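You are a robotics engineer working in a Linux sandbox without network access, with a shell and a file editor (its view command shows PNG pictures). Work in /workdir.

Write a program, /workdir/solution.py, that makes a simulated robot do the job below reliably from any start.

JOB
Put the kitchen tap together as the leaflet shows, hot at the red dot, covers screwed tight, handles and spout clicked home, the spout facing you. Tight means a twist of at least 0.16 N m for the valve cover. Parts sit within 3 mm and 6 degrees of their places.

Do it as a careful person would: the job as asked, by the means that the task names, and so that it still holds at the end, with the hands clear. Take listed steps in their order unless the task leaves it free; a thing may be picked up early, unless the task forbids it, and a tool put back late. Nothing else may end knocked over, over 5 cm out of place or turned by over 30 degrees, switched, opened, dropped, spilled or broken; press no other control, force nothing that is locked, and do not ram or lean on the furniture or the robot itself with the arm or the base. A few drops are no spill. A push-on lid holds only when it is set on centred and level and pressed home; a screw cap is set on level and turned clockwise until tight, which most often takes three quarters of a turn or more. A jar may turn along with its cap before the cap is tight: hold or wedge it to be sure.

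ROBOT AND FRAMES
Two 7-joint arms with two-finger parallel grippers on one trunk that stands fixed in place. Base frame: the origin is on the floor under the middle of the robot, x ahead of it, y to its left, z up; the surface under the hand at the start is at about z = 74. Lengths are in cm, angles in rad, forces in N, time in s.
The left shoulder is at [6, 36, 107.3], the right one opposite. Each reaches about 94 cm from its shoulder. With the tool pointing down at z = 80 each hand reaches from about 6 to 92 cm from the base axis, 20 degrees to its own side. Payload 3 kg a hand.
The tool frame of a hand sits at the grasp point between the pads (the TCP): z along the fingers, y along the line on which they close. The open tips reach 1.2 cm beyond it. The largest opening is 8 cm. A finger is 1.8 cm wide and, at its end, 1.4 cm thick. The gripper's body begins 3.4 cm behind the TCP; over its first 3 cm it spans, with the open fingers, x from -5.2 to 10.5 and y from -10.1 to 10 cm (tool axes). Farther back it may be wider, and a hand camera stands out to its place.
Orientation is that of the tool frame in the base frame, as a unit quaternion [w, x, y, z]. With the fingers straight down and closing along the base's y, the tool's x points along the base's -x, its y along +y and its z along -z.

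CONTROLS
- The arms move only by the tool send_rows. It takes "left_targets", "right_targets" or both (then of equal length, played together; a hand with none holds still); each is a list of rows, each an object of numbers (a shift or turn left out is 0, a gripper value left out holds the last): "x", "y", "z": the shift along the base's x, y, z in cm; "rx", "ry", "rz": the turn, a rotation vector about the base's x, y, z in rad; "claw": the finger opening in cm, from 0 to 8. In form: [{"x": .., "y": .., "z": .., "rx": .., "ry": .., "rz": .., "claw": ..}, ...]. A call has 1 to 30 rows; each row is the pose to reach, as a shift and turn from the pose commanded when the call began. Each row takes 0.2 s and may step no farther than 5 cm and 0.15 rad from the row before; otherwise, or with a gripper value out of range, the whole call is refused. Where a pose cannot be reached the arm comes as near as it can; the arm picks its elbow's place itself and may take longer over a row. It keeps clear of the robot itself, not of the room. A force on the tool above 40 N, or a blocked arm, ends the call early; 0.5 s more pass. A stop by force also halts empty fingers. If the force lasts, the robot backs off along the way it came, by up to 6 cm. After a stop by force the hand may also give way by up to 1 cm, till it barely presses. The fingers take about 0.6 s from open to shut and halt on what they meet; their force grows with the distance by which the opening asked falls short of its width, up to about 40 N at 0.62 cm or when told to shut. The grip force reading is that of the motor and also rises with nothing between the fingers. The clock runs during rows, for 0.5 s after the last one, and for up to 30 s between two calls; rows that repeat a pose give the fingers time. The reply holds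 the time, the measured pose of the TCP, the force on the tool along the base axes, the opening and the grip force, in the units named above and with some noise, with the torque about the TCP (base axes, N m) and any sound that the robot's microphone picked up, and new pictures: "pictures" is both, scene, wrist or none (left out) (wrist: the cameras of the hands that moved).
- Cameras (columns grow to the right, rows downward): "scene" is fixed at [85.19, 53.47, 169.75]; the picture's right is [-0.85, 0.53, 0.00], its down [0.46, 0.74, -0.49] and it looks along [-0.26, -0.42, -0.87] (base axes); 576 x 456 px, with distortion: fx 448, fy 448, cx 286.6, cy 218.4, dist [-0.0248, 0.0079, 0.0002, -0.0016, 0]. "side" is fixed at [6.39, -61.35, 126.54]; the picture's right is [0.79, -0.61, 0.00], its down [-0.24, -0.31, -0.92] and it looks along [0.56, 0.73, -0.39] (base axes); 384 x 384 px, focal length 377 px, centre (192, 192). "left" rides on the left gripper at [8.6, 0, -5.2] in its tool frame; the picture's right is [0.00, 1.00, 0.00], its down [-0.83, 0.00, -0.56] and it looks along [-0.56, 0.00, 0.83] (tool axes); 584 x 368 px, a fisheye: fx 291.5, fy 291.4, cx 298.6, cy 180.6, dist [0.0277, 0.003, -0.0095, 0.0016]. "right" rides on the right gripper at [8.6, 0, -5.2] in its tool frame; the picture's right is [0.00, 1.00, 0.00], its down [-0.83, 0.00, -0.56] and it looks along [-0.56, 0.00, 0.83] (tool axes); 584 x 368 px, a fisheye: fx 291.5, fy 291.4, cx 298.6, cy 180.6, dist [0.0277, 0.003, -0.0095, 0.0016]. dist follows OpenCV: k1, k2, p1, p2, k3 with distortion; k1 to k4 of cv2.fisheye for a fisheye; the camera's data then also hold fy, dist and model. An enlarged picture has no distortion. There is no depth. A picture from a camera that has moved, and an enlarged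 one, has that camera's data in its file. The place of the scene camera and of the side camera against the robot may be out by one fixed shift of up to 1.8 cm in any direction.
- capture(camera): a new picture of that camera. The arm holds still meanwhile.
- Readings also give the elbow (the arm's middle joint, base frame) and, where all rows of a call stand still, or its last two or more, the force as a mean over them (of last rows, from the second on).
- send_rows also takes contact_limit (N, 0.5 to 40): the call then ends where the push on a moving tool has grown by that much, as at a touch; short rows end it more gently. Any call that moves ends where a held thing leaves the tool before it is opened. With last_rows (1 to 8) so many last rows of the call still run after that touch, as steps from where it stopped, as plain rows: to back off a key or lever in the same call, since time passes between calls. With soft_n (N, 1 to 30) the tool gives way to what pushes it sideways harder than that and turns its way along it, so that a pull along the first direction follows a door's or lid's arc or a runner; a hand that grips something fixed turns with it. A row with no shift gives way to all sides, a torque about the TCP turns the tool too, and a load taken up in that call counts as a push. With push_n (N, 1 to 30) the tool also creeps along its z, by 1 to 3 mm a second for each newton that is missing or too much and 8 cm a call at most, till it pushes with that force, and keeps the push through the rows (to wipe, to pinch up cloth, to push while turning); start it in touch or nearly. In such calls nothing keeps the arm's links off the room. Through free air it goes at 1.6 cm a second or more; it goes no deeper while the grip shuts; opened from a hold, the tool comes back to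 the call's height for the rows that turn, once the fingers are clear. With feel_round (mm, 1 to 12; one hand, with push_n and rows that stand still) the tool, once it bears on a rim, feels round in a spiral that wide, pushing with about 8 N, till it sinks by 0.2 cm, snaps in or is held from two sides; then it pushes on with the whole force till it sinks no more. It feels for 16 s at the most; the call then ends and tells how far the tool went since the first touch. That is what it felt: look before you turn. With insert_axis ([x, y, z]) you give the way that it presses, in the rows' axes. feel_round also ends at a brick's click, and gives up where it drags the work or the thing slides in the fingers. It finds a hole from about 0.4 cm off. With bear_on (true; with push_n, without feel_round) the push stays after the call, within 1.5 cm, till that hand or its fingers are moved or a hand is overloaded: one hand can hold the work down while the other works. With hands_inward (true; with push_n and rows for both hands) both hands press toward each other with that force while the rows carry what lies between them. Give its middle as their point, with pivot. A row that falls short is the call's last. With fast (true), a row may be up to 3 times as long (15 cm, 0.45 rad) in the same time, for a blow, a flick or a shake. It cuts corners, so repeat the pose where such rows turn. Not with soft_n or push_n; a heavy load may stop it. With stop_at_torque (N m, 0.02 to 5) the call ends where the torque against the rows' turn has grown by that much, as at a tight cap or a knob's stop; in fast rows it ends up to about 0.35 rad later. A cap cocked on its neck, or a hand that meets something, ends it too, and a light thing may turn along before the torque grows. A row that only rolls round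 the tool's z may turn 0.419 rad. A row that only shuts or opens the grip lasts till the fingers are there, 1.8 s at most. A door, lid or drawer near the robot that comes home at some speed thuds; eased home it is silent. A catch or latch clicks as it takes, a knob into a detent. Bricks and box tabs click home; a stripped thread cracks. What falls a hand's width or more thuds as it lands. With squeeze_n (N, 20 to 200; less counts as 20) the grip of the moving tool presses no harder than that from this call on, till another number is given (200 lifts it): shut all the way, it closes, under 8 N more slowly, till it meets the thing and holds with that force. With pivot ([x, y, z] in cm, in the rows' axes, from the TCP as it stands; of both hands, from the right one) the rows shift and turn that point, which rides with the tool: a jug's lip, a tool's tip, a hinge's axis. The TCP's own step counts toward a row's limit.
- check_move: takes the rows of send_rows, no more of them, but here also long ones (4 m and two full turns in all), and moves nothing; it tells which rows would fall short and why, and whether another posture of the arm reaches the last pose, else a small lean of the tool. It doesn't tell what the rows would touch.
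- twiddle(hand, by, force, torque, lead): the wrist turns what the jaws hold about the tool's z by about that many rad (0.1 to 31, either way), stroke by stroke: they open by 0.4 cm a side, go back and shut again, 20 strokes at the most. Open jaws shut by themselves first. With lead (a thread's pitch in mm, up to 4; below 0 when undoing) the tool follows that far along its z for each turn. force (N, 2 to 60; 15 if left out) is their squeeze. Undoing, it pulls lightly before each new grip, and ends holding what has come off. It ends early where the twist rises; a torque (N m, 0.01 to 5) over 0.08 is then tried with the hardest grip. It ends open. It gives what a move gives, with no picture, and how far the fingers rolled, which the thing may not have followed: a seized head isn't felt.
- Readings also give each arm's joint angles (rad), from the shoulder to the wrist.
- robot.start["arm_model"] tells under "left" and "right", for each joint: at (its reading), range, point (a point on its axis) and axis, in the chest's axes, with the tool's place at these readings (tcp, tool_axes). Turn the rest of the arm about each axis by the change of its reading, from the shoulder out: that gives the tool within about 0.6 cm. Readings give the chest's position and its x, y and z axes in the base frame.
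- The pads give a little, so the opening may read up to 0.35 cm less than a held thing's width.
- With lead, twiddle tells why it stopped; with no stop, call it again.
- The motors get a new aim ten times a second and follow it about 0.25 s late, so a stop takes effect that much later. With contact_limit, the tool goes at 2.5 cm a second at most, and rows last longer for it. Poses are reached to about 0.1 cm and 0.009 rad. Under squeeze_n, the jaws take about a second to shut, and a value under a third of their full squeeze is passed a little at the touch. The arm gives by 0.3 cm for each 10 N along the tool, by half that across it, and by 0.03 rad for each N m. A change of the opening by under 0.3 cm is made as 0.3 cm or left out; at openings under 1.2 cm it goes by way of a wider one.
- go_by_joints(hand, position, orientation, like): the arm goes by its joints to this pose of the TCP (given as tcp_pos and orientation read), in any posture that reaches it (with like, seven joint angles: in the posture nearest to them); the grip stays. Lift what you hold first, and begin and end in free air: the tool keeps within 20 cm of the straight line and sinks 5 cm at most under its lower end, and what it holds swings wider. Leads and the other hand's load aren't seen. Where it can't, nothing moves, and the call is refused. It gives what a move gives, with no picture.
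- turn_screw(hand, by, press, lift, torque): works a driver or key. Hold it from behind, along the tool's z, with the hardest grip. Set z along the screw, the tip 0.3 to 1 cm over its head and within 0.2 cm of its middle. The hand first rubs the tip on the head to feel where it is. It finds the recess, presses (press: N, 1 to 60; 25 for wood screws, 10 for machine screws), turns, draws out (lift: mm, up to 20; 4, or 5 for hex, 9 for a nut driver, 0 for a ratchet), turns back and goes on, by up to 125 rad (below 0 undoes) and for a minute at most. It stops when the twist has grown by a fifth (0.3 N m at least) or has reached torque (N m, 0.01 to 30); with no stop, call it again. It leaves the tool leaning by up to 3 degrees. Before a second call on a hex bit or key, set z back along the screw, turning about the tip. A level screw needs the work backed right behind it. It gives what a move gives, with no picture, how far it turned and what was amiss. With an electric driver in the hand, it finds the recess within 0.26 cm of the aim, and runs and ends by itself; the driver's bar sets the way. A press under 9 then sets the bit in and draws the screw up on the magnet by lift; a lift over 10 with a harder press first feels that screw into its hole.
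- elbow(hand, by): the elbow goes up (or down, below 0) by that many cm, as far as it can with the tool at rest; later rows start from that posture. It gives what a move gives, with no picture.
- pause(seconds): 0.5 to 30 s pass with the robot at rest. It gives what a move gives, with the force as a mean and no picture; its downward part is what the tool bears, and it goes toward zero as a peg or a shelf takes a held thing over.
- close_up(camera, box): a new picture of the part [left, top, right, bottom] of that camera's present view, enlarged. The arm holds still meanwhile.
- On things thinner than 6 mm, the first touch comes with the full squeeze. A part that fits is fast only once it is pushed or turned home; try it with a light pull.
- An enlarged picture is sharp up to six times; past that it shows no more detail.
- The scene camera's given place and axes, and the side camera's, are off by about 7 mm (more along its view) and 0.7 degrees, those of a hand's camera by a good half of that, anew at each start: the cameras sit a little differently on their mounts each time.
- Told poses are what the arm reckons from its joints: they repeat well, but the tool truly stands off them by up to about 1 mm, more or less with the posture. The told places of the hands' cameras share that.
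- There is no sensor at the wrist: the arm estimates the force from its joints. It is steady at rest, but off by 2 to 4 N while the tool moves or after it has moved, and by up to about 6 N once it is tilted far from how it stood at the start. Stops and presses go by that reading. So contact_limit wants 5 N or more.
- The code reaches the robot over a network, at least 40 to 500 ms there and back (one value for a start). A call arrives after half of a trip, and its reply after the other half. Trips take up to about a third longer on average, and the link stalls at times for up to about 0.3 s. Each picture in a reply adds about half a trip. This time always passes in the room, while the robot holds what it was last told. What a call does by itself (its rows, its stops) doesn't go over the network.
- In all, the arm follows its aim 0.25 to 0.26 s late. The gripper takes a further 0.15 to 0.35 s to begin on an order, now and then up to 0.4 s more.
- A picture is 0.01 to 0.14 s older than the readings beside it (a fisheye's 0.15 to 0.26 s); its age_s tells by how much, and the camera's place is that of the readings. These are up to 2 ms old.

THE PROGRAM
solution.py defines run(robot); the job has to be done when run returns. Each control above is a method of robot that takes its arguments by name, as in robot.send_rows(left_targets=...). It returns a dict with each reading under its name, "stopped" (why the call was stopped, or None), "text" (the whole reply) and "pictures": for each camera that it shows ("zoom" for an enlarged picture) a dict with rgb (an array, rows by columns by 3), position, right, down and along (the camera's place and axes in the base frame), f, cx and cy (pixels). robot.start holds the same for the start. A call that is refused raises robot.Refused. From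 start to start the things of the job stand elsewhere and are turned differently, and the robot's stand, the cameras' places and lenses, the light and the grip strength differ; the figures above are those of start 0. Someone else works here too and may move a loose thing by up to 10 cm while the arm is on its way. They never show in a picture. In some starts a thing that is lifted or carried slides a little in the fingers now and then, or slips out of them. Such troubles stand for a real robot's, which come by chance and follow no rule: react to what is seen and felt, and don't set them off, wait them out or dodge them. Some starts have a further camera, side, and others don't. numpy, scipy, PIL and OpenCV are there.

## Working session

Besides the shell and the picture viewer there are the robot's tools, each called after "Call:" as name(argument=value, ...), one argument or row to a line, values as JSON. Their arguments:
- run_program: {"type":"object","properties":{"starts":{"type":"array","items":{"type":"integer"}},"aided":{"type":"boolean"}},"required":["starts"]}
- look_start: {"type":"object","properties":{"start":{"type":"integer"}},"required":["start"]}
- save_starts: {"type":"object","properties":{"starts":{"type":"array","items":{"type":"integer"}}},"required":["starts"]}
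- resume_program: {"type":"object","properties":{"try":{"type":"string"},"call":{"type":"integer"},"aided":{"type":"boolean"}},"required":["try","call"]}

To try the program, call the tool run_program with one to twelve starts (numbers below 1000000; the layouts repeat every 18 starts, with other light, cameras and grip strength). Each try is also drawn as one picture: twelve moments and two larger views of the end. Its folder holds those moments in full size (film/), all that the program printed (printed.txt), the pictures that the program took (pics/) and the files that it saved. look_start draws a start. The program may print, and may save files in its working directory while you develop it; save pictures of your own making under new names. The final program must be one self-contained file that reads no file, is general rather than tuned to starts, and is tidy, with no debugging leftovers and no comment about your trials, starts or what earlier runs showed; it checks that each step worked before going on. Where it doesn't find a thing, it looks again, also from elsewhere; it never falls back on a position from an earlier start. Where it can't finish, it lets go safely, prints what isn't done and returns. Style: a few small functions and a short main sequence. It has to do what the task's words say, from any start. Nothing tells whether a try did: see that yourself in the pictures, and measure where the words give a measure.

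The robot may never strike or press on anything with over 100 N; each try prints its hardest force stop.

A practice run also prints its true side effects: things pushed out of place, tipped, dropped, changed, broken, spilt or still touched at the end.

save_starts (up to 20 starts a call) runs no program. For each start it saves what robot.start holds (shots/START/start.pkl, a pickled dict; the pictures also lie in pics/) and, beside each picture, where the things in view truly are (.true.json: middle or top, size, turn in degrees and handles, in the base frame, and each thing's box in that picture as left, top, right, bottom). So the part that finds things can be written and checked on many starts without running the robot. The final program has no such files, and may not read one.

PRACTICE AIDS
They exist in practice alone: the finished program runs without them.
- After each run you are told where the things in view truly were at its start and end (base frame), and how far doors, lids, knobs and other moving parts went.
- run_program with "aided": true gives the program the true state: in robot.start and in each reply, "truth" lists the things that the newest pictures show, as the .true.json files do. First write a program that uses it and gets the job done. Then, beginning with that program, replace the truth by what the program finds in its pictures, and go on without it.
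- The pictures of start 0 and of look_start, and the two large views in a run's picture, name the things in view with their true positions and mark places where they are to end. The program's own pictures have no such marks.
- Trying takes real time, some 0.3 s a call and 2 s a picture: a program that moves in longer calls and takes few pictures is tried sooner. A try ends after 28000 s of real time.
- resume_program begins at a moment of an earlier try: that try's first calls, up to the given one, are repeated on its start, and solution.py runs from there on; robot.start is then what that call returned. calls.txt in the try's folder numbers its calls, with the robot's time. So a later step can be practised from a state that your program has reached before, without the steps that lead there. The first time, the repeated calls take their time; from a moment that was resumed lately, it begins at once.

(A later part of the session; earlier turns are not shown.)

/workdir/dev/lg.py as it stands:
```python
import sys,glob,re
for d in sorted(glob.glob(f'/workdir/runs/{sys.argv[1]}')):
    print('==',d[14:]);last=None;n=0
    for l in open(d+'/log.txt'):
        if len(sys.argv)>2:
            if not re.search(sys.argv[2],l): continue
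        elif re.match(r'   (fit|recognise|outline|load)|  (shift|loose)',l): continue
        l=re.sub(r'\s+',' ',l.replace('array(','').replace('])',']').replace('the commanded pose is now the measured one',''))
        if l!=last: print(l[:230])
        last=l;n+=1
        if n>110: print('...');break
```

```bash
cd /workdir/dev; cat src/50_bench.py src/60_plan.py
```

```text
# ---------------------------------------------------------------- the bench: what is where

WORK_AREA = np.array([(28, -62), (100, 66)])
# For each round of looking: the points looked at (y for the left arm), distance, heading off the arm's own, slant.
ROUNDS = [[((58, 22), 46, 0, 0.45), ((78, 20), 42, 0, 0.3), ((94, 16), 46, 0.15, 0.6)],
          [((48, 12), 36, -0.9, 0.4), ((84, 4), 34, -0.7, 0.3), ((84, 38), 36, 0, 0.45), ((54, 44), 38, -0.6, 0.4)],
          [((42, 30), 40, -2.4, 0.4), ((68, 0), 32, -1.6, 0.45), ((76, 18), 34, -2.6, 0.2), ((70, 50), 38, 0.8, 0.4)]]


def in_work_area(points):
    return np.all((points[..., :2] > WORK_AREA[0]) & (points[..., :2] < WORK_AREA[1]), axis=-1)


def poses_on_table(xs, ys, yaws):
    return np.array([pose((x, y, TABLE), yaw * Z) for x, y, yaw in product(xs, ys, yaws)])


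def landmarks(y):
    """The dot, the post's mouth and the middle socket's mouth, in the tap's frame."""
    return np.array([(DOT_X, y, BOARD_TOP), (0, y, 10.6), (0, 0, 9.8)])


def sight_tap(picture, T, reach):
    """The pose near T at which the tap suits one picture, whatever the error in the camera's place."""
    along = picture.pose[:3, 2]
    T = search(picture, TAP, [pose(k * reach * along) @ T for k in np.linspace(-0.9, 0.9, 9)], reach, along, 0.12)[0]
    return refine([picture], TAP, T, (0.3, 0.3, 0.3, 0.01, 0.01, 0.02), reaches=(0.25, 0.12, 0.06, 0.04))[1]


class Bench:
    """The two arms and what they know of the table."""

    def __init__(self, robot):
        self.arms = [Arm(robot, "left"), Arm(robot, "right")]
        self.fixed, self.loose, self.fitted, self.post_y, self.tried = {}, [], {}, {}, []

    @property
    def tap(self):
        return self.fixed[TAP]

    def other(self, arm):
        return self.arms[arm is self.arms[0]]

    def seat(self, kind, place):
        return self.tap @ pose((0, self.post_y[place], kind.seat))

    def forget(self, part):
        self.loose = [other for other in self.loose if other is not part]

    def obstacles(self, without=None, hand=None):
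        """Points on all that is known to be on the table, and on one hand."""
        parts = [part for part in [*self.loose, *self.fitted.values()] if part is not without]
        things = [*self.fixed.items(), *((part.kind.shape, part.pose) for part in parts)]
        clouds = [np.empty((0, 3))] + [apply(T, shape.cloud) for shape, T in things]
        if hand:
            clouds += [apply(hand.pose, block(box[:3], box[3:], 2.5)) for box in BODY + finger_boxes(8)]
            if hand.load:
                clouds.append(apply(hand.pose @ hand.load.pose, hand.load.kind.shape.cloud))
        return np.vstack(clouds)

    def travel(self, arm, goal):
        """Take an arm to a pose, no higher over the things than it needs to."""
        cloud, start = self.obstacles(hand=self.other(arm)), arm.pose

        def room(T):
            return arm.clearance(T, cloud, arm.reading("opening"), arm.load)

        needed = min(2.0, room(start) - 0.2, room(goal) - 0.2)
        for height in (TABLE, 88, 94, 98, 103, 109, 116):
            stops = [raised(T, max(0, height - T[2, 3])) for T in (start, goal)] + [goal]
            if all(room(T) > needed for T in arm.route([start] + stops, step=2.5, turn=0.2)):
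                return arm.move(*stops)
        raise Trouble(f"there is no free way for the {arm.side} arm")

    def park(self, arm):
        goal = pose((36, 56 * arm.sign, 108)) @ DOWN
        if norm(arm.pose[:3, 3] - goal[:3, 3]) > 2:
            self.travel(arm, goal)

    def can_follow(self, arm, stops):
        self.park(self.other(arm))
        return arm.can_follow(stops)

    def aim(self, arm, point, distance, heading, slant):
        """Turn an arm's camera on a point, as nearly from the given side and slant as there is room for."""
        cloud = self.obstacles(hand=self.other(arm))
        changes = sorted(product(np.arange(-6, 7) * 0.25, (0, 0.15, -0.15, 0.3, -0.3, 0.45), (0, 6, 12)),
                         key=lambda c: abs(c[0]) + 2 * abs(c[1]) + 0.1 * c[2])
        for turn, tilt, back in changes:
            T = viewpoint(point, distance + back, heading + turn, slant + tilt)
            if arm.reaches(T) and arm.clearance(T, cloud, arm.reading("opening")) > 3:
                return self.travel(arm, T)
        raise Trouble(f"the {arm.side} camera finds no place to look from")

    def stations(self, number):
        """Take the arms through a round of looking; yields the arm at each place."""
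        for arm in self.arms:
            self.park(self.other(arm))
            for (x, y), distance, turn, slant in ROUNDS[number % len(ROUNDS)]:
                point = np.array([x, y * arm.sign, TABLE])
                self.aim(arm, point, distance, arm.heading(point) + turn * arm.sign, slant)
                yield arm

    def measure(self):
        """Find the tap, the rack and the leaflet, and calibrate both cameras on the tap."""
        taken = []
        for number in range(len(ROUNDS)):
            for arm in self.stations(number):
                picture = arm.capture()
                if arm.table_tint is None:
                    arm.table_tint = np.median(picture.tint[:FINGER_ROW][in_work_area(picture.ground())[:FINGER_ROW]])
                taken.append((arm, picture, picture.things(arm.table_tint)))
            self.find_fixtures([view[1:] for view in taken])
            if TAP in self.fixed:
                break
        else:
            raise Trouble("the tap's body was not found")
        self.calibrate()
        for arm, picture, _ in taken:
            picture.pose = picture.told @ arm.mount
        self.find_fixtures([view[1:] for view in taken])

    def find_fixtures(self, views):
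        def look_for(shape, frame, size, xs, ys, enough):
            if shape in self.fixed:
                grid = self.fixed[shape][None]
            else:
                grid = poses_on_table(np.arange(*xs, 2), np.arange(*ys, 2), np.linspace(-0.6, 0.6, 7))
            score, T = place_outline(views, frame, size, grid)
            if score > enough:
                self.fixed[shape] = T

        if TAP not in self.fixed:
            look_for(TAP, pose(1.9 * Z), (6, 13.5), (45, 88), (-30, 36), 0.6)
        if TAP in self.fixed:
            look_for(RACK, pose(Z), (7.7, 3), (45, 92), (-50, 56), 0.6)
            look_for(LEAFLET, PAGE, (14.9, 21), (self.tap[0, 3] + 12, 108), (-30, 40), 0.3)

    def picture_tap(self, arm):
        """Enlarged pictures of both posts from several sides, each with the post's y."""
        taken = []
        for distance, turn, slant in ((38, 0, 0.4), (22, 1.2, 0.55), (20, 0, 0.6), (22, -1.2, 0.55), (28, -2.5, 0.3)):
            centre = apply(self.tap, 8 * Z)
            self.aim(arm, centre, distance, arm.heading(centre) + turn * arm.sign, slant)
            if not taken:
                picture, guesses = arm.look(centre, 15), [self.tap @ spin(a) for a in np.arange(-0.15, 0.16, 0.03)]
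                T = search(picture, TAP, guesses, 3, cell=0.25)[0]
                self.fixed[TAP] = refine([picture], TAP, T, ON_TABLE, reaches=(0.5, 0.25, 0.12))[1]
            taken += [(arm, arm.look(apply(self.tap, [-1, 0.8 * y, 8]), 6.5), y) for y in (POST_Y, -POST_Y)]
        return taken

    def calibrate(self):
        """Solve for the tap's pose and for how each camera sits on its hand; see which post is the hot one."""
        taken = []
        for arm in self.arms:
            self.park(self.other(arm))
            taken += self.picture_tap(arm)
        guess, x = self.tap, np.zeros(15)

        def misses(x):
            self.fixed[TAP] = guess @ pose((x[12], x[13], 0), x[14] * Z)
            for arm, (shift, turn) in zip(self.arms, x[:12].reshape(2, 2, 3)):
                arm.mount = pose(0.6 * shift, 0.01 * turn)
            rows = [0.3 * x[:12]]
            for (arm, picture, y), pixels in zip(taken, sightings):
                picture.pose, points = picture.told @ arm.mount, apply(self.tap, landmarks(y))
                rows.append((picture.project(points) - pixels).ravel() / picture.scale(points[1]) / 0.03)
            return np.concatenate(rows)

        for reach in (1.8, 0.4):
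            sightings = [picture.project(apply(sight_tap(picture, self.tap, reach), landmarks(y))) for _, picture, y in taken]
            x = least_squares(misses, x, loss="soft_l1").x
            if np.median(np.abs(misses(x))) > 6:
                raise Trouble("the pictures of the tap do not agree with each other")
        redness = sum(y * (picture.colours(pixels)[0, 0] @ [1, 0, -1]) for (_, picture, y), pixels in zip(taken, sightings))
        self.post_y = {"hot": POST_Y * np.sign(redness), "cold": -POST_Y * np.sign(redness), "middle": 0.0}

    def fixtures_in(self, picture, margin):
        things = [*self.fixed.items(), *((part.kind.shape, part.pose) for part in self.fitted.values())]
        return np.any([picture.mask(shape, T, margin) for shape, T in things], axis=0)

    def things_in(self, picture, arm):
        return picture.things(arm.table_tint) & ~self.fixtures_in(picture, 0.3)

    def scan(self, arm, near=None):
        """Bring the list of loose parts up to date with what an arm's camera shows (near a point, if one is given)."""
        picture = arm.capture()
        ground = picture.ground()
        in_view = in_work_area(ground) & (norm(ground - picture.eye) < 70)
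        in_view[FINGER_ROW:] = in_view[:2] = False
        clear = in_view & ~self.fixtures_in(picture, 0.5)
        things = picture.things(arm.table_tint) & clear
        for part in self.loose:
            place = picture.mask(part.kind.shape, part.pose)
            in_plain_view = (clear & place).sum() > 0.7 * place.sum() > 0 and unit(picture.eye - part.middle)[2] > 0.7
            if in_plain_view and (things & place).sum() < 0.15 * place.sum():
                self.forget(part)
            else:
                things &= ~picture.mask(part.kind.shape, part.pose, 0.8)
        count, labels = cv2.connectedComponents(cv2.dilate(things.astype(np.uint8), np.ones((5, 5), np.uint8)))
        for label in sorted(range(1, count), key=lambda label: -(labels == label).sum()):
            points = picture.meet(np.argwhere(things & (labels == label))[:, ::-1], (TABLE + 1.8) * Z)
            if len(points) and len(points) > picture.scale(points[0]) ** 2 and in_view[labels == label].mean() > 0.97:
                (x, y), radius = cv2.minEnclosingCircle(points[:, :2].astype(np.float32))
                centre = np.array([x, y, TABLE + 1.8])
                if radius < 14 and (near is None or norm(centre - near) < 14 + radius):
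                    part = self.identify(arm, centre, radius)
                    if part:
                        self.loose = [other for other in self.loose if not part.overlaps(other)] + [part]
                        things &= ~picture.mask(part.kind.shape, part.pose, 0.8)

    def identify(self, arm, centre, radius):
        """The part that a blob is, if any."""
        picture = arm.look(centre, max(radius + 3, 5.5))
        kinds = [kind for kind in KINDS if (kind is SPOUT) == (radius > 6)]
        score, part = recognise(picture, self.things_in(picture, arm), picture.project(centre), kinds, 4 if radius > 6 else 2)
        return part if score > 0.55 else None

    def look_over(self, arm):
        """Scan the table under an arm's hand."""
        point = np.r_[arm.pose[:2, 3], TABLE]
        self.aim(arm, point, 32, arm.heading(point), 0.3)
        self.scan(arm)

    def survey(self, number=0):
        for arm in self.stations(number):
            self.scan(arm)


# ---------------------------------------------------------------- choosing an arm and a grip

GAPE = 1.4  # how much wider than a part the jaws open round it


def grips(part):
    """Tool poses at which the jaws close level on a part, clear of it and of the table, each with the part's width."""
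    kind, lying = part.kind, np.sin(part.tilt) > 0.35
    level = bearing(np.cross(Z, part.pose[:3, 2]) @ part.pose[:3, :3])
    found = []
    for a in level + turns(2) if lying else kind.jaws + turns({VALVE: 12, SPOUT: 2}.get(kind, kind.alike)):
        across = part.pose @ pose(kind.grip * Z, (a - np.pi / 2) * Z)
        width = kind.width + (0.4 if kind is VALVE and abs(np.sin(3 * a)) > 0.7 else 0)
        found += [(across @ pose(turn=pitch * Y) @ DOWN @ pose(-kind.lead * Z), width) for pitch in turns(72)]
    if lying and kind in (VALVE, COVER, BUSH):
        ends = bearing(part.pose[:3, 2]) + np.pi / 2 + turns(2)
        found += [(pose(part.middle, a * Z) @ DOWN, 2 * kind.shape.middle[2]) for a in ends]
    for T, width in found:
        if angle(T[:3, 2], -Z) < 0.9:
            T = raised(T, max(0, 0.1 - lowest(T, finger_boxes(width + GAPE))))
            if distance_to_boxes(apply(inv(T), part.cloud), BODY) > 0.3:
                yield T, width


class Judge:
    """Rates tool poses among obstacles: 0 is ideal, infinity impossible."""

    def __init__(self, cloud):
        self.cloud, self.known = cloud, {}

    def __call__(self, arm, T, opening, short=0.0):
        key = (arm.side, (np.round(T, 2) + 0.0).tobytes(), opening, short)
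            self.known[key] = self.rate(arm, T, opening, short)

    def rate(self, arm, T, opening, short):
        """The hand has to get from its hovering pose to within a height, short, of T."""
        if not (arm.reaches(T) and arm.reaches(hover(T)) and arm.reaches(raised(T, 4.5))):
            return np.inf
        way = (raised(T, short), raised(T, 3), T @ pose(-3.5 * Z), hover(T))
        room = min(arm.clearance(P, self.cloud, opening) for P in way)
        if room < 0.25:
            return np.inf
        stretch, twist = arm.slack(T)
        others = self.cloud[norm(self.cloud - T[:3, 3]) > 3]
        hidden = distance_to_segment(others, T[:3, 3], (hover(T) @ CAMERA)[:3, 3]).min() < 1.5
        return (4 * angle(T[:3, 2], -Z) ** 2 + 0.15 * max(0, 5 - stretch) + max(0, 0.8 - twist) - 0.05 * twist
                + 2 * max(0, 1.3 - room) ** 2 + hidden)

    def putting(self, arm, goal, load, width):
        """Rates bringing a held part to a goal; in the tap it may be let go before it is quite home."""
        short = 0.4 * load.kind.depth if goal[2, 3] > TABLE + 6 else 0.0
        return self(arm, goal @ inv(load.pose), width + GAPE, short)


@dataclass
class Carry:
    """An arm takes a part, which is so wide there, with its tool at take, and brings it to goal."""
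    cost: float
    arm: Arm
    part: Part
    take: np.ndarray
    width: float
    goal: np.ndarray


def carries(bench, judge, part, goals):
    """The ways of bringing a part to one of the goals, best first."""
    found = []
    for arm, (take, width) in product(bench.arms, grips(part)):
        cost, load = judge(arm, take, width + GAPE), Part(part.kind, inv(take) @ part.pose)
        if cost < np.inf:
            cost += 0.4 * (width != part.kind.width) + sum(np.allclose(take, T, atol=0.2) for T in bench.tried)
            costs = [cost + judge.putting(arm, goal, load, width) for goal in goals]
            found += [Carry(costs[i], arm, part, take, width, goals[i]) for i in np.argsort(costs)[:2] if costs[i] < np.inf]
    return sorted(found, key=lambda carry: carry.cost)


def first_possible(bench, options):
    """The first of some carries that the robot says it can follow."""
    for carry in options[:30]:
        put = carry.goal @ inv(carry.part.pose) @ carry.take
        if bench.can_follow(carry.arm, [hover(carry.take), carry.take, hover(carry.take), hover(put), put]):
            return carry
    return None


def free_places(bench, part, rests, height=0.0):
    """Poses for a part, with the given tilts and rolls, at the roomiest place that both arms reach."""
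    cloud, shape = bench.obstacles(without=part)[:, :2], part.kind.shape
    spot = max(np.array(list(product(range(42, 61, 3), range(-30, 31, 3)))),
               key=lambda spot: min(norm(cloud - spot).min(), shape.radius + 14) - 0.1 * norm(spot - (51, 0)))
    poses = [T for rest in rests for T in part.kind.on_table(*rest)]
    return [pose(np.r_[spot - apply(T, shape.middle)[:2], height]) @ T for T in poses]


def present_rests(part):
    """The tilts and rolls in which a part would rest without being turned over."""
    tilt = min((tilt for tilt, _ in part.kind.rests), key=lambda tilt: abs(tilt - part.tilt))
    return [rest for rest in part.kind.rests if rest[0] == tilt]


def alike(kind, poses):
    return [T @ spin(a) for T in poses for a in turns(kind.alike)]


def plan_carry(bench, part, seat):
    """The best carry of a part: to its seat, or else to a place on the table from which it gets there more easily."""
    kind, judge = part.kind, Judge(bench.obstacles(without=part))
    stages = [alike(kind, [seat])]
    if STANDING in kind.rests:
        stages.append(alike(kind, free_places(bench, part, [STANDING])))
    if part.tilt > 2.4:
        stages += [free_places(bench, part, [(tilt, kind.rests[1][1])], 0.6) for tilt in (1.66, 1.92)]
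    for goals in stages:
        carry = first_possible(bench, carries(bench, judge, part, goals))
        if carry:
            return carry
    places = free_places(bench, part, present_rests(part))
    places = alike(kind, places) if part.tilt > 2.4 else places
    handy = [T for T in places if any(carries(bench, judge, Part(kind, T), goals) for goals in stages)]
    return first_possible(bench, carries(bench, judge, part, handy))


def plan_clearing(bench, part):
    """A carry that takes a neighbour out of the way of a part."""
    for other in sorted(bench.loose, key=lambda other: norm(other.cloud - part.middle).min()):
        if other is not part and norm(other.cloud - part.middle).min() < 12:
            judge, places = Judge(bench.obstacles(without=other)), free_places(bench, other, present_rests(other))
            carry = first_possible(bench, carries(bench, judge, other, places))
            if carry:
                return carry
    return None


def plan_touch(bench, part, poses, opening):
    """The best arm, and the best of some tool poses, for working on a part in the tap."""
    judge = Judge(bench.obstacles(without=part))
    options = [(arm, T) for arm in bench.arms for T in poses if judge(arm, T, opening) < np.inf]
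    options.sort(key=lambda item: judge(*item, opening) + 0.01 * norm(item[0].pose - item[1]).sum())
    for arm, T in options[:30]:
        if bench.can_follow(arm, [hover(T), T]):
            return arm, T
    raise Trouble(f"no hand gets at the {part.kind.name}")
```

```bash
cd /workdir/dev; cat src/70_steps.py; cat dbg.py m_fall.py
```

```text
# ---------------------------------------------------------------- taking a part

def find(bench, kind, place):
    """The loose part for a place: the one of its colour, or most to its side. Looks round again if none is known."""
    colour = place if kind.marks else ""
    for number in range(1, len(ROUNDS) + 3):
        parts = [part for part in bench.loose if part.kind is kind and part.colour in (colour, "")]
        if parts:
            return max(parts, key=lambda part: (part.colour == colour, part.middle[1] * bench.post_y[place]))
        bench.survey(number)
    raise Missing(f"the {kind.name} is nowhere to be seen")


def check_place(bench, arm, part):
    """Look at a loose part and correct its pose."""
    picture = arm.look(part.middle, part.kind.shape.radius + 1.5)
    score, part.pose = settle(picture, bench.things_in(picture, arm), part.kind, part.pose, 1.0)
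    if score < 0.4 or part not in bench.loose:
        bench.forget(part)
        raise Trouble(f"the {part.kind.name} is not where it was")


def pick(bench, carry):
    """Take a part from the table, looking at it on the way down."""
    arm, part, gape = carry.arm, carry.part, carry.width + GAPE
    kind, grip = part.kind, inv(part.pose) @ carry.take
    bench.tried.append(carry.take)
    bench.park(bench.other(arm))
    arm.open(gape)
    bench.travel(arm, hover(carry.take))
    bench.scan(arm, near=part.middle)
    for height in (4.5, 0):
        before = part.pose
        check_place(bench, arm, part)
        if kind.alike > 6 and np.sin(part.tilt) < 0.1:
            part.pose[:3, :3] = before[:3, :3]
        if arm.clearance(part.pose @ grip, bench.obstacles(without=part), gape) < 0.1:
            raise Trouble(f"something is in the way of the {kind.name}")
        arm.move(raised(part.pose @ grip, height), step=0.5, contact_limit=9)
    arm.shut()
    bench.forget(part)
    if not -0.55 < arm.reading("opening") - carry.width < 0.9:
        raise Trouble(f"the jaws did not close on the {kind.name}")
    arm.load = Part(kind, inv(arm.pose) @ part.pose, part.colour)
    arm.load.pose[1, 3] = inv(grip)[1, 3]
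    arm.back_off()


def check_load(arm):
    """Look at the part in the jaws and correct its pose there if it has slid; returns whether it was made out."""
    part, tool, kind = arm.load, arm.pose, arm.load.kind
    picture, held = arm.look(apply(tool, part.middle), kind.shape.radius + 1), tool @ part.pose
    y = arm.reading("opening") / 2 + 0.85
    shape = kind.shape.behind([Rod(*apply(inv(part.pose), [(0, y, -4), (0, y, 1.2)]), 0.9, **PLAIN) for y in (y, -y)])
    score, T = refine([picture], shape, held, (0.02, 0.02, 0.2, 0, 0, 0.03), tool)
    rolls = (0, np.pi / 6) if kind is VALVE else (0,)
    guesses = [tool @ pose(turn=a * Y) @ part.pose @ spin(roll) for a in np.arange(-0.6, 0.61, 0.06) for roll in rolls]
    guess = search(picture, shape, guesses, 0.9, unit(tool[:3, 3] - picture.eye))[0]
    slid_score, slid = refine([picture], shape, guess, (0.2, 0.05, 0.2, 0.01, 0.1, 0.03), tool)
    if slid_score > score + 0.1:
        score, T = slid_score, slid
    if score < 0.45 * kind.clarity:
        return False
    part.pose, part.colour = inv(tool) @ T, part.colour or colour_of(picture, kind, T)
    return True


# ---------------------------------------------------------------- putting it in, or down

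def push(arm, T, beyond, limit):
    """Go straight down through a pose until the push reaches a limit; returns the height left over that pose."""
    way = arm.pose[2, 3] - T[2, 3] + beyond
    start = pose(np.r_[T[:2, 3] - arm.pose[:2, 3], 0]) @ arm.pose
    path = [raised(start, -step) for step in np.linspace(0, way, min(30, int(abs(way) / 0.1) + 2))]
    stopped = arm.send(rows_for(path, arm.pose), contact_limit=limit)
    left = arm.pose[2, 3] - T[2, 3]
    if not stopped and left + beyond > 0.25:
        arm.send([{"z": float(left + beyond)}])
    return left


def let_go(arm):
    """Open the jaws and back off from the part."""
    arm.open(max(arm.gape, arm.reading("opening") + 1))
    arm.move(arm.pose @ pose(-4 * Z), hover(arm.pose), step=1.5)


def set_down(bench, arm, goal):
    """Put the held part on the table, and see how it comes to rest."""
    part = arm.load
    bench.travel(arm, hover(goal @ inv(part.pose)))
    if part.kind is not SPOUT:
        check_load(arm)
    T = goal @ inv(part.pose)
    arm.move(raised(T, 2), step=1)
    push(arm, T, 0.2, 6)
    let_go(arm)
    bench.look_over(arm)


def socket_shift(bench, pictures, kind, place):
    """How far the socket for a part shows from where the tap's pose puts it."""
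    shape, height = {VALVE: (POST, 0), COVER: (VALVE_HEAD, VALVE.seat), HANDLE: (STEM, VALVE.seat),
                     BUSH: (SOCKET, 0), SPOUT: (FLANGE, BUSH.seat)}[kind]
    T = bench.fitted[VALVE, place].pose if kind is COVER else bench.tap @ pose((0, bench.post_y[place], height))
    score, seen = refine(pictures, shape, T, (0.1, 0.1, 0, 0, 0, 0.05))
    return pose(seen[:3, 3] - T[:3, 3]) if score > 0.3 and norm(seen[:3, 3] - T[:3, 3]) < 0.3 else np.eye(4)


def sight_spout(bench, arm, goal):
    """See the held spout with the other hand's camera, from two sides; returns the pictures that show the bush."""
    other, part, tool = bench.other(arm), arm.load, arm.pose
    point, close, wide = apply(goal, 6 * Z), [], []
    for turn in (0.3, -0.7):
        bench.aim(other, point, 30, other.heading(point) + turn * other.sign, 0.9)
        close.append(other.look(point, 5))
        wide.append(other.look(apply(tool, part.middle), 14))
    guesses = [tool @ pose(turn=a * Y) @ part.pose for a in np.arange(-0.4, 0.41, 0.04)]
    T = max(guesses, key=lambda T: sum(agreement(picture, SPOUT.shape, T, 0.3, 0.6)[0] for picture in wide))
    T = refine(wide, SPOUT.shape, T, (0.3, 0.3, 0.3, 0.05, 0.05, 0.05), reaches=(0.8, 0.5, 0.25, 0.12, 0.08))[1]
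    score, T = refine(close, SPIGOT, T, (0.1, 0.1, 0.1, 0, 0, 0))
    if score < 0.25:
        raise Trouble("the spout does not sit well in the jaws")
    part.pose = inv(tool) @ T
    return close


def line_up(bench, arm, goal, place):
    """Bring the held part over its socket; returns the tool pose at which it will be home."""
    part, kind = arm.load, arm.load.kind
    if kind is SPOUT:
        bench.travel(arm, raised(goal @ inv(part.pose), kind.depth + 3))
        pictures = sight_spout(bench, arm, goal)
    else:
        bench.travel(arm, hover(goal @ inv(part.pose)))
        pictures = [arm.look(apply(goal, (kind.depth - 1) * Z), 4)]
        if not check_load(arm) or part.colour not in (place, ""):
            raise Trouble(f"the {kind.name} in the jaws is not as it should be")
    if Judge(bench.obstacles()).putting(arm, raised(goal, 0.2), part, arm.reading("opening") - 1) == np.inf:
        raise Trouble(f"the {kind.name} has slid too far in the jaws")
    home = socket_shift(bench, pictures, kind, place) @ goal @ inv(part.pose)
    arm.move(raised(home, kind.depth + 2), step=1)
    arm.move(raised(home, kind.depth + 0.8), step=0.5, contact_limit=9)
    return home


def insert(bench, arm, goal, place):
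    """Lower the held part into its socket, feeling for it if need be, and let go."""
    kind, arm.clicks = arm.load.kind, 0
    for attempt in range(3):
        home = line_up(bench, arm, goal, place)
        part = bench.fitted[kind, place] = Part(kind, goal)
        left = push(arm, home, 0.4, 8)
        if left > kind.depth - 0.45:
            arm.send([{}] * 2, push_n=12, feel_round=2 + attempt, insert_axis=[0, 0, -1])
            left = arm.pose[2, 3] - home[2, 3]
        if left < kind.depth - 0.45:
            if kind.clicks and not arm.clicks:
                push(arm, raised(arm.pose, -left), 1.8, 30)
            part.fast = arm.clicks > 0 or kind is VALVE
            return let_go(arm)
        del bench.fitted[kind, place]
        arm.move(raised(arm.pose, 2), step=1)
    raise Trouble(f"the {kind.name} does not go into its place")


def fetch(bench, kind, place):
    """Bring a part from the table into its place, by way of other places on the table if need be."""
    for _ in range(5):
        part = find(bench, kind, place)
        carry = plan_carry(bench, part, bench.seat(kind, place)) or plan_clearing(bench, part)
        if not carry:
            bench.forget(part)
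            break
        pick(bench, carry)
        if carry.goal[2, 3] > TABLE + 6:
            return insert(bench, carry.arm, carry.goal, place)
        set_down(bench, carry.arm, carry.goal)
    raise Trouble(f"no way is found to bring the {kind.name} to its place")


# ---------------------------------------------------------------- making it fast

def inspect(bench, part):
    """The pose in which the camera sees a part in the tap, or None if it is not there."""
    kind, T = part.kind, part.pose
    shape = {VALVE: VALVE_HEAD, BUSH: FLANGE}.get(kind, kind.shape)
    point = apply(T, shape.middle + Z)
    arm = min(bench.arms, key=lambda arm: norm(arm.pose[:3, 3] - point))
    bench.park(bench.other(arm))
    bench.aim(arm, point, 16 + 1.4 * shape.radius, arm.heading(point), 0.7)
    picture = arm.look(point, shape.radius + 2)
    cell = max(0.08, 0.02 * shape.radius)
    yaws = np.arange(-0.52, 0.53, 2 * cell / shape.radius) if kind.alike <= 6 else [0]
    guesses = [raised(T, height) @ spin(a) for height in np.arange(0, kind.depth + 0.3, 1.5 * cell) for a in yaws]
    score, T = max((refine([picture], shape, T, (0.02, 0.02, 0.2, 0, 0, 0.05))
                    for T in search(picture, shape, guesses, 0, cell=cell)[:3]), key=lambda item: item[0])
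    return T if score > 0.6 * kind.clarity else None


def approach(bench, part, poses, opening, height):
    """Bring a hand to a height over the best of some poses at a part in the tap; returns the arm and that pose."""
    arm, T = plan_touch(bench, part, poses, opening)
    arm.open(opening)
    bench.travel(arm, hover(T))
    arm.move(T @ pose(-height * Z), step=0.5, contact_limit=9)
    arm.clicks = 0
    return arm, T


def from_above(part, height):
    return [pose(apply(part.pose, height * Z), a * Z) @ DOWN for a in turns(36)]


def screw_tight(bench, part):
    """Turn a cover until the twist shows that it is tight."""
    arm, _ = approach(bench, part, from_above(part, 2.45), COVER.width + GAPE, 0)
    for _ in range(3):
        arm.reply = arm.robot.twiddle(hand=arm.side, by=31, force=20, torque=0.35, lead=1.5)
        part.fast = "torque" in (arm.reply["stopped"] or "")
        if part.fast:
            break
    arm.open(COVER.width + GAPE)
    arm.back_off()


def press_home(bench, part):
    """Press on top of a part with the finger tips."""
    top, opening = {VALVE: (3.13, 1.3), HANDLE: (3.2, 0), BUSH: (2.9, 1.5)}[part.kind]
    arm, T = approach(bench, part, from_above(part, top + 1.22), opening, part.kind.depth + 0.5)
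    push(arm, T, 0, 7)
    push(arm, T, 1.8, 30)
    part.fast = part.fast or arm.clicks > 0 or not part.kind.clicks
    arm.back_off()


def turn_home(bench, part, seen):
    """Take hold of a part where it was seen, turn it the right way and press it down."""
    poses = [T for T, _ in grips(Part(part.kind, seen))]
    arm, T = approach(bench, part, poses, part.kind.width + GAPE, 0)
    arm.shut()
    home = part.pose @ inv(seen) @ T
    arm.follow(arm.route([arm.pose, raised(home, T[2, 3] - home[2, 3])], turn=0.03), stop_at_torque=0.6)
    push(arm, raised(arm.pose, home[2, 3] - T[2, 3]), 2.2, 35)
    part.fast = part.fast or arm.clicks > 0
    let_go(arm)


def make_fast(bench, kind, place):
    """Screw, press or turn a part home, until it is seen to be there."""
    part = bench.fitted[kind, place]
    for _ in range(4):
        seen = inspect(bench, part)
        if seen is None:
            del bench.fitted[kind, place]
            raise Trouble(f"the {kind.name} is not in its place")
        home = part.fast and abs(seen[2, 3] - part.pose[2, 3]) < 0.25
        if kind.clicks and abs(rotvec(seen @ inv(part.pose))[2]) > 0.07 or kind is SPOUT and not home:
            turn_home(bench, part, seen)
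        elif home:
            part.pose[:3, :3] = seen[:3, :3]
            return
        elif kind is COVER:
            screw_tight(bench, part)
        else:
            press_home(bench, part)
    raise Missing(f"the {kind.name} does not go home")


# ---------------------------------------------------------------- the job

def recover(bench):
    """Put down what is still held, get the hands clear and look at the place again."""
    for arm in bench.arms:
        if arm.load:
            held = Part(arm.load.kind, arm.pose @ arm.load.pose)
            bench.fitted = {key: part for key, part in bench.fitted.items()
                            if part.kind is not held.kind or norm(part.middle[:2] - held.middle[:2]) > 2 or part.fast}
            arm.back_off()
            judge, places = Judge(bench.obstacles()), alike(held.kind, free_places(bench, held, present_rests(held)))
            set_down(bench, arm, min(places, key=lambda T: judge.putting(arm, T, arm.load, arm.gape - GAPE)))
        elif arm.pose[2, 3] < TABLE + 30 and bench.post_y:
            arm.open(arm.gape)
            arm.back_off()
            bench.look_over(arm)


def install(bench, kind, place):
    """One step of the leaflet."""
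    if (kind, place) not in bench.fitted:
        fetch(bench, kind, place)
    make_fast(bench, kind, place)


def persist(bench, step, *arguments):
    """Do a step, and try it again after a mishap."""
    for attempt in range(8):
        try:
            if attempt:
                recover(bench)
            return step(bench, *arguments)
        except Trouble as trouble:
            print(f"Trying again: {trouble}.")
    raise Missing("a step failed again and again")


def withdraw(bench):
    """Leave nothing in the hands, and take them clear."""
    if any(arm.load for arm in bench.arms):
        recover(bench)
    for arm in bench.arms:
        bench.park(arm)


STEPS = [(VALVE, "hot"), (VALVE, "cold"), (COVER, "hot"), (COVER, "cold"), (HANDLE, "hot"), (HANDLE, "cold"),
         (BUSH, "middle"), (SPOUT, "middle")]


def run(robot):
    bench, to_do = Bench(robot), list(STEPS)
    try:
        persist(bench, Bench.measure)
        persist(bench, Bench.survey)
        while to_do:
            persist(bench, install, *to_do[0])
            to_do.pop(0)
        print("The tap is together.")
    except (Missing, robot.Refused) as reason:
        print(f"Stopped: {reason}. Not done:", ", ".join(f"{place} {kind.name}" for kind, place in to_do))
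    try:
        persist(bench, withdraw)
    except (Missing, robot.Refused):
        print("The hands could not be taken clear.")
import pickle as _pk, time as _time, sys as _sys
np.set_printoptions(precision=2, suppress=True, linewidth=170)
_N=[0];_TRUTH=[None];_T0=[0]
def _xyz(T): return np.round(np.r_[T[:3,3],np.degrees(angle(T[:3,2],Z)),np.degrees(bearing(T[:3,0]))],2)
def _save(name,obj):
    _N[0]+=1;_pk.dump(obj,open(f'{_N[0]:03d}_{name}.pkl','wb'))
def _pic(p): return dict(rgb=p.rgb,fisheye=p.fisheye,focal=p.focal,centre=p.centre,dist=p.dist,told=p.told,pose=p.pose)
def _name(shape):
    for k in KINDS:
        if k.shape.cloud is shape.cloud: return k.name
    return [k for k,v in globals().items() if v is shape][0]
def _state(b): return dict(fixed={_name(k):v for k,v in b.fixed.items()},loose=[(p.kind.name,p.pose,p.colour) for p in b.loose],fitted=[(k[0].name,k[1],p.pose) for k,p in b.fitted.items()],post_y=b.post_y,mounts=[a.mount for a in b.arms],tints=[a.table_tint for a in b.arms])
def _truth_of(name,near):
    c=[t for t in _TRUTH[0] or [] if name in t['name'].split()[-1]]
    return min(c,key=lambda t:norm(np.array(t['centre'])-near)) if c else None
def _wrap(name,post,pre=lambda *a:None):
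    f=globals()[name]
    def g(*a,**k):
        t=_time.process_time();pre(*a);r=f(*a,**k);post(r,round(_time.process_time()-t,1),*a);return r
    globals()[name]=g
def _p_rec(r,t,picture,things,pixel,kinds,reach):
    s,p=r;print('   recognise',_N[0]+1,round(s,2),p.kind.name,p.colour,_xyz(p.pose),'cpu',t)
    _save('rec',dict(pic=_pic(picture),things=things,pixel=pixel,reach=reach,kind=p.kind.name,pose=p.pose,score=s))
_wrap('recognise',_p_rec)
_wrap('place_outline',lambda r,t,*a: print('   outline',a[2],round(r[0],2),_xyz(r[1])))
_refine=refine
def refine(pictures,shape,T,spread,*a,**k):
    s,U=_refine(pictures,shape,T,spread,*a,**k)
    who=_sys._getframe(1).f_code.co_name
    if who=='settle': who=_sys._getframe(2).f_code.co_name
    if who not in ('recognise','sight_tap'):
        _save('fit',dict(pics=[_pic(p) for p in pictures],kind=_name(shape),pose=U,guess=T,score=s,spread=spread,who=who))
        print('   fit',_N[0],who,_name(shape),round(s,2),_xyz(U))
    return s,U
def _p_plan(r,t,b,part,*a):
    c=lambda T:np.round(r.arm.coordinates(T)[[0,1,2,3,4,6]],1)
    print('PLAN',_T0[0],part.kind.name,part.colour,_xyz(part.pose)[:4].round(1),r and (r.arm.side,round(r.width,1),c(r.take),c(r.goal@inv(r.part.pose)@r.take),round(np.degrees(angle(r.goal[:3,2],Z)))),'cpu',t)
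    _save('plan' if r else 'noplan',dict(_state(b),part=(part.kind.name,part.pose),args=a))
_wrap('plan_carry',_p_plan);_wrap('plan_clearing',_p_plan)
_wrap('plan_touch',lambda r,t,*a: print('  touch',_sys._getframe(3).f_code.co_name,r[0].side,np.round(r[0].coordinates(r[1]),1)))
_B=[0]
def _p_load(r,t,arm,ok=None):
    L=arm.load;D=L.pose@inv(_B[0]);t=_truth_of(L.kind.name,apply(arm.pose,L.middle));d=L.middle-apply(_B[0],L.kind.shape.middle)
    big=norm(d)>.12 or norm(rotvec(D))>.04 or r is False
    tr=t and (apply(inv(arm.pose),t['centre'])-L.middle,t['tilt'],round(np.degrees(angle((arm.pose@L.pose)[:3,2],Z))))
    print('  LOAD' if big or tr and (norm(tr[0])>.2 or abs(tr[1]-tr[2])>2) else '   load',r is not False,arm.reading('opening'),d,rotvec(D),'true-fit',tr)
_wrap('check_load',_p_load,lambda arm:_B.__setitem__(0,arm.load.pose.copy()))
_wrap('sight_spout',lambda r,t,b,arm,g:_p_load(True,t,arm),lambda b,arm,g:_B.__setitem__(0,arm.load.pose.copy()))
_wrap('socket_shift',lambda r,t,*a: print('  shift',r[:3,3]))
_wrap('inspect',lambda r,t,b,p: print('  seen',p.kind.name,p.fast,None if r is None else (round(float(r[2,3]-p.pose[2,3]),2),round(np.degrees(rotvec(r@inv(p.pose))[2])))))
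_wrap('push',lambda r,t,arm,T,beyond,limit: print('  push',limit,'left',round(r,2),'off',arm.pose[:2,3]-T[:2,3],'F',arm.reading('ft_force'),bool(arm.reply['stopped'])))
class _Spy:
    def __init__(s,r): s._r=r;s.n=0
    def __getattr__(s,name):
        f=getattr(s._r,name)
        if not callable(f) or name=='Refused': return f
        def g(**k):
            s.n+=1;r=f(**k);_TRUTH[0]=r.get('truth') or _TRUTH[0];_T0[0]=f"#{s.n}"
            odd=[l[:70] for l in r['text'].split('\n') if l.startswith('heard') or (name=='twiddle' or 'feel_round' in k) and not l.startswith(('left_','right_','chest','time_s','stop','strokes')) and 'joints allow' not in l]
            if r.get('stopped') and 'changed by as much as was asked' not in r['stopped']: odd.append('STOP '+r['stopped'].split('): ')[-1][:60])
            if name=='check_move': odd=[f'{a}: {b}'[:140] for a,b in r.items() if 'fall short' in a]
            if odd: print('  #',s.n,name[:7],r.get('time_s'),*odd)
            return r
        return g
def _log():
    import builtins
    log=open('log.txt','w');real=builtins.print
    def tee(*a,**k):
        real(*a,file=log,flush=True)
        if str(a[0]).startswith(('Trying','Stopped','The ')): real(*a)
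    globals()['print']=tee
_run=run
def run(robot):
    _log();_run(_Spy(robot));print('cpu',round(_time.process_time()))
_survey=Bench.survey
def survey(b,number=0):
    print('SURVEY',number);_survey(b,number);_save('state',_state(b))
    print('  loose',[(p.kind.name,p.colour,*np.round(p.middle[:2],1).tolist()) for p in b.loose])
Bench.survey=survey
# practice only: let each part fall once, with a sideways swing, just after it is lifted
_pick=pick;_DONE={};_RNG=[None]
def pick(bench,carry):
    _pick(bench,carry);arm=carry.arm;key=(carry.part.kind,len(bench.fitted))
    if _RNG[0] is None: _RNG[0]=np.random.default_rng(int(arm.robot.start['left_tcp_pos'][0]*100)+_SEED)
    if key not in _DONE and carry.part.kind.name in _WHICH:
        _DONE[key]=1;d=_RNG[0].normal(size=2);d=_SWING*d/norm(d)
        arm.load=None;arm.send([dict(x=float(d[0]*k),y=float(d[1]*k),rx=.05*k,claw=0 if k<1 else 6.) for k in range(5)]);arm.robot.pause(seconds=1)
        raise Trouble(f'practice drop of {carry.part.kind.name}')
_SEED,_SWING,_WHICH=0,1.5,('valve','cover','handle','bush','spout')
```

```bash
cd /workdir/dev; ls ../runs | tail; python3 lg.py '018_start8' | cut -c1-220 | tail -120
```

```text
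015_start5
015_start6
016_start4
016_start5
016_start8
017_start4
017_start6
018_start4
018_start5
018_start8
== 018_start8
SURVEY 0 
PLAN #74 valve hot [46.2 27.8 74. 0. ] ('left', 2.2, [46.2, 27.8, 77.5, -0. , -0. , -1.3], [64.4, 6.6, 86. , -0. , -0. , -1.6], 0) cpu 3.0 
 # 84 send_ro 163.5 heard: thud 
Trying again: practice drop of valve. 
PLAN #91 valve hot [46.7 31.8 74.9 85.4] ('left', 2.6, [46.2, 35. , 75.8, -0.8, -0.1, 1.7], [64.1, 7.1, 85.8, -0.6, -0.4, -1. ], 0) cpu 1.1 
 LOAD True 2.46 [0.09 0.06 0.08] [ 0. -0. -0.01] true-fit ([ 0.11, -0.02, 0.05], 1, 0) 
 push 8 left 0.23 off [0.01 0.01] F [0.4, -0.2, 0.9] True 
 seen valve True (0.05, -1) 
PLAN #112 valve cold [54.6 -3.3 74. 0. ] ('left', 2.2, [54.6, -3.3, 77.5, 0. , -0. , 0. ], [64.6, -8.4, 86. , -0. , -0. , -1.6], 0) cpu 4.7 
 # 122 send_ro 244.1 heard: thud 
Trying again: practice drop of valve. 
PLAN #129 valve cold [55.5 3.5 74.9 85.4] ('left', np.float64(6.1), [56.3, 6.4, 75.4, -0. , -0. , -0.2], [42. , 15. , 75.3, -0. , -0. , -1.3], 85) cpu 10.7 
 LOAD True 6.04 [0.08 0.09 0.03] [ 0.05 -0. 0. ] true-fit ([-0.02, -0.04, 0.06], 88, 88) 
 push 6 left 0.06 off [ 0.03 -0.07] F [0.8, 0.4, 2.4] True 
PLAN #148 valve cold [39.1 14.2 74.9 85.4] ('left', 2.6, [42.2, 15. , 75.8, -0.2, 0.8, 0.3], [64.3, -7.9, 85.8, -0.6, -0.4, -1. ], 0) cpu 2.1 
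 push 8 left 0.37 off [ 0. -0.02] F [-1.1, 2.3, 0.3] True 
 seen valve True (-0.0, -2) 
PLAN #168 cover [67.9 42.4 74. 0. ] ('left', 3.8, [67.9, 42.5, 76. , -0. , -0. , -0.7], [64.4, 6.6, 85.8, -0. , -0. , -1.3], 0) cpu 4.9 
Trying again: the cover is not where it was. 
PLAN #180 cover [78.9 18.8 74. 0. ] ('left', 3.8, [78.9, 18.7, 76. , -0. , -0. , -0.7], [64.4, 6.6, 85.8, -0. , -0. , -1.3], 0) cpu 3.9 
 # 190 send_ro 394.2 heard: thud 
Trying again: practice drop of cover. 
PLAN #198 cover [74.6 44.2 74. 0. ] ('left', 3.8, [74.5, 44.2, 76. , -0. , -0. , -0.6], [64.4, 6.6, 85.8, -0. , -0. , -1.3], 0) cpu 3.3 
 push 8 left 0.46 off [0.04 0.04] F [1.6, 0.2, 0.2] True 
 seen cover False (0.47, 1) 
 touch screw_tight left [64.4 6.6 86.2 -0. -0. 0. -1.2] 
 # 224 twiddle 533.0 fingers rolled: 18.675 
 # 225 twiddle 556.7 fingers rolled: 0.192 STOP the twist at the wrist rose to the torque asked for 
 seen cover True (0.03, -1) 
PLAN #230 cover [79. 17.3 74. 0. ] ('left', 3.8, [78.9, 17.3, 76. , -0.1, -0.1, -0.9], [64.6, -8.4, 85.8, -0.1, -0. , -1.3], 0) cpu 4.0 
Trying again: practice drop of cover. 
SURVEY 1 
PLAN #265 cover [ 82.7 16.9 76.6 180. ] ('left', 3.8, [82.7, 17. , 75.5, -0.1, -0.2, -0.5], [42. , 12.1, 75.5, -0.2, -0. , -1.3], 180) cpu 101.2 
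 push 6 left 0.03 off [ 0.08 -0.03] F [-0.8, 1.2, 3.0] False 
PLAN #285 cover [ 42.1 12. 76.6 180. ] ('right', 3.8, [42.1, 11.9, 75.6, 0.4, -0. , 1.5], [41.8, 12.3, 76.7, -0.9, -0.5, 2.1], 95) cpu 52.5 
 LOAD True 3.77 [-0.03 0.01 0.03] [ 0. 0.05 -0. ] true-fit ([ 0.03, 0.06, -0.13], 96, 93) 
 push 6 left -0.21 off [-0.01 -0.06] F [0.8, -0.9, -0.8] False 
PLAN #305 cover [41.6 13.7 75.9 90. ] ('left', 3.8, [42.5, 12. , 76.1, 0.7, 0.4, -1. ], [64.5, -8.2, 85.7, -0.7, -0.4, -1. ], 0) cpu 4.9 
 push 8 left 0.81 off [ 0.05 -0.02] F [0.9, 1.9, 0.3] True 
 seen cover False (0.48, 0) 
 touch screw_tight left [64.6 -8.4 86.2 -0. -0. 0. -1.4] 
 # 329 twiddle 904.3 fingers rolled: 18.675 
 # 330 twiddle 927.5 fingers rolled: 0.192 STOP the twist at the wrist rose to the torque asked for 
 seen cover True (0.03, 0) 
PLAN #335 handle hot [ 53.1 -19.6 74. 0. ] ('left', 2.7, [ 53.1, -19.6, 76.4, -0. , 0. , -1.6], [64.4, 6.6, 89.4, -0. , -0. , -0.8], 0) cpu 1.7 
 # 345 send_ro 954.9 heard: thud 
Trying again: practice drop of handle. 
PLAN #352 handle hot [ 53.2 -11.5 74.9 61. ] ('left', 2.7, [ 55.1, -11.8, 76.2, 0. , 0.1, -0.1], [64.4, 6.7, 89.3, -0.7, -0.7, -0.8], 0) cpu 1.1 
Trying again: the left arm did not get there (stopped in row 6 (left hand): the force on the tool changed by as much as was asked; the commanded pose now lies on the row's line, as far along as the tool got). 
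PLAN #365 handle hot [ 53.2 -11.5 74.9 61. ] ('right', 2.7, [ 55.1, -11.7, 76.2, 0. , 0.1, 3. ], [64.4, 6.7, 89.3, -0.7, -0.7, 2.4], 0) cpu 1.0 
Trying again: the right arm did not get there (stopped in row 6 (right hand): the force on the tool changed by as much as was asked; the commanded pose now lies on the row's line, as far along as the tool got). 
PLAN #380 handle hot [ 53.2 -11.5 74.9 61. ] ('left', 2.7, [ 55.2, -11.8, 76.2, 0. , 0.1, -0.1], [64.4, 6.7, 89.3, -0.7, -0.7, -0.8], 0) cpu 1.1 
Trying again: the left arm did not get there (stopped in row 6 (left hand): the force on the tool changed by as much as was asked; the commanded pose now lies on the row's line, as far along as the tool got). 
PLAN #394 handle hot [ 53.3 -11.4 74.9 61. ] ('right', 2.7, [ 55.2, -11.7, 76.2, 0. , 0.1, 3. ], [64.4, 6.7, 89.3, -0.7, -0.7, 2.4], 0) cpu 0.9 
Trying again: the right arm did not get there (stopped in row 5 (right hand): the force on the tool changed by as much as was asked; the commanded pose now lies on the row's line, as far along as the tool got). 
PLAN #409 handle hot [ 53.4 -11.4 74.9 61. ] ('left', 2.7, [ 55.3, -11.8, 76.2, -0. , -0.2, -0.2], [64.3, 6.7, 89.3, -0.9, -0.9, -0.8], 0) cpu 1.0 
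 LOAD False 2.69 [0. 0. 0.] [-0. 0. -0.] true-fit ([ 0.14, 0.09, -0.4 ], 17, 0) 
Trying again: the handle in the jaws is not as it should be. 
 # 424 send_ro 1110.6 STOP the force on the tool passed its limit at 62 N (the readings 
Trying again: the left arm did not get there (stopped in row 20 (left hand): the force on the tool passed its limit at 62 N (the readings are from after the stop); ). 
 # 426 send_ro 1114.6 STOP the force on the tool passed its limit at 60 N (the readings 
Trying again: the left arm did not get there (stopped in row 4 (left hand): the force on the tool passed its limit at 60 N (the readings are from after the stop); ). 
Stopped: a step failed again and again. Not done: hot handle, cold handle, middle bush, middle spout 
 # 428 send_ro 1118.6 STOP the force on the tool passed its limit at 65 N (the readings 
Trying again: the left arm did not get there (stopped in row 5 (left hand): the force on the tool passed its limit at 65 N (the readings are from after the stop); ). 
 # 430 send_ro 1122.7 STOP the force on the tool passed its limit at 58 N (the readings 
Trying again: the left arm did not get there (stopped in row 4 (left hand): the force on the tool passed its limit at 58 N (the readings are from after the stop); ). 
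 # 432 send_ro 1126.7 STOP the force on the tool passed its limit at 50 N (the readings 
Trying again: the left arm did not get there (stopped in row 4 (left hand): the force on the tool passed its limit at 50 N (the readings are from after the stop); ). 
 LOAD False 2.69 [0. 0. 0.] [-0. 0. -0.] true-fit ([ 0.11, 0.17, -0.4 ], 20, 2) 
 # 436 send_ro 1133.5 STOP the force on the tool passed its limit at 47 N (the readings 
Trying again: the left arm did not get there (stopped in row 5 (left hand): the force on the tool passed its limit at 47 N (the readings are from after the stop); ). 
 # 438 send_ro 1137.4 STOP the force on the tool passed its limit at 84 N (the readings 
Trying again: the left arm did not get there (stopped in row 4 (left hand): the force on the tool passed its limit at 84 N (the readings are from after the stop); ). 
 LOAD True 2.69 [ 0.06 0. -0.59] [0.01 0.57 0.01] true-fit ([0.13, 0.12, 0.18], 20, 35) 
 # 442 send_ro 1143.8 STOP the force on the tool passed its limit at 55 N (the readings 
Trying again: the left arm did not get there (stopped in row 3 (left hand): the force on the tool passed its limit at 55 N (the readings are from after the stop); ). 
 LOAD False 2.69 [0. 0. 0.] [-0. 0. 0.] true-fit ([0.17, 0.13, 0.22], 42, 61) 
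 push 6 left 0.39 off [ 0.05 -0.02] F [1.6, 0.9, -0.1] True 
cpu 277 
```

```bash
cd /workdir/dev; cat v.py t6.py; ls ../runs/018_start8 | head -30; ls ../runs/018_start8/pics | wc -l; sed -n '345,372p' ../runs/018_start8/calls.txt | cut -c1-160; sed -n '418,446p' ../runs/018_start8/calls.txt | cut -c1-200
```

```text
from tools import *
import os
run=glob.glob(f'/workdir/runs/{sys.argv[1]}')[0];cols=int(sys.argv[2]);scale=float(sys.argv[3]);ims=[]
for n in sys.argv[4:]:
    for f in sorted(glob.glob(f'{run}/{int(n):03d}_*.pkl' if n.isdigit() else f'{run}/*_{n}.pkl')):
        d=load(f)
        for p in d.get('pics') or [d['pic']]:
            ims.append(sq(overlay(p,[(SH[d['kind']],d['pose'])] if d.get('kind') else [],text=f"{os.path.basename(f)[:-4]} {d.get('kind')} {d.get('score',0):.2f}")))
mont(ims,cols,'/workdir/dev/a.png',scale)
from tools import *
ims=[]
for f in sorted(glob.glob(f'/workdir/runs/{sys.argv[1]}/*_fit.pkl')):
    d=pickle.load(open(f,'rb'))
    if d['who']==sys.argv[2] and d['kind'] in sys.argv[3:]:
        d=load(f);ims.append(sq(overlay(d['pics'][0],[(SH[d['kind']],d['pose'])],text=f[14:-8]+f" {d['score']:.2f}"),500))
mont(ims,4,'/workdir/dev/a.png',.85)
001_fit.pkl
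002_fit.pkl
003_rec.pkl
004_rec.pkl
005_rec.pkl
006_rec.pkl
007_rec.pkl
008_rec.pkl
009_rec.pkl
010_rec.pkl
011_state.pkl
012_plan.pkl
013_fit.pkl
014_fit.pkl
015_rec.pkl
016_plan.pkl
017_fit.pkl
018_fit.pkl
019_fit.pkl
020_fit.pkl
021_fit.pkl
022_fit.pkl
023_fit.pkl
024_fit.pkl
025_plan.pkl
026_fit.pkl
027_fit.pkl
028_rec.pkl
029_plan.pkl
030_fit.pkl
314
345 954.9 s send_rows
346 956.8 s pause
347 958.2 s send_rows
348 960.4 s send_rows
349 963.1 s send_rows
350 963.4 s capture
351 964.0 s close_up
352 967.9 s check_move
353 969.0 s send_rows
354 971.4 s send_rows
355 971.7 s capture
356 972.3 s close_up
357 975.8 s send_rows
358 976.1 s close_up
359 978.5 s send_rows
360 979.5 s send_rows
361 981.7 s send_rows
362 984.2 s send_rows
363 984.5 s capture
364 990.6 s send_rows
365 990.9 s check_move
366 992.3 s send_rows
367 997.2 s send_rows
368 999.2 s send_rows
369 999.6 s capture
370 1000.2 s close_up
371 1003.5 s send_rows
372 1003.9 s close_up
418 1094.9 s send_rows
419 1097.1 s send_rows
420 1102.1 s send_rows
421 1102.4 s close_up
422 1102.9 s close_up
423 1105.6 s send_rows
424 1110.6 s send_rows
425 1112.8 s send_rows
426 1114.6 s send_rows
427 1116.8 s send_rows
428 1118.6 s send_rows
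429 1120.9 s send_rows
430 1122.7 s send_rows
431 1124.9 s send_rows
432 1126.7 s send_rows
433 1128.9 s send_rows
434 1130.8 s send_rows
435 1131.1 s close_up
436 1133.5 s send_rows
437 1135.7 s send_rows
438 1137.4 s send_rows
439 1139.7 s send_rows
440 1141.6 s send_rows
441 1142.0 s close_up
442 1143.8 s send_rows
443 1146.0 s send_rows
444 1149.5 s send_rows
445 1149.8 s close_up
446 1153.2 s send_rows
```

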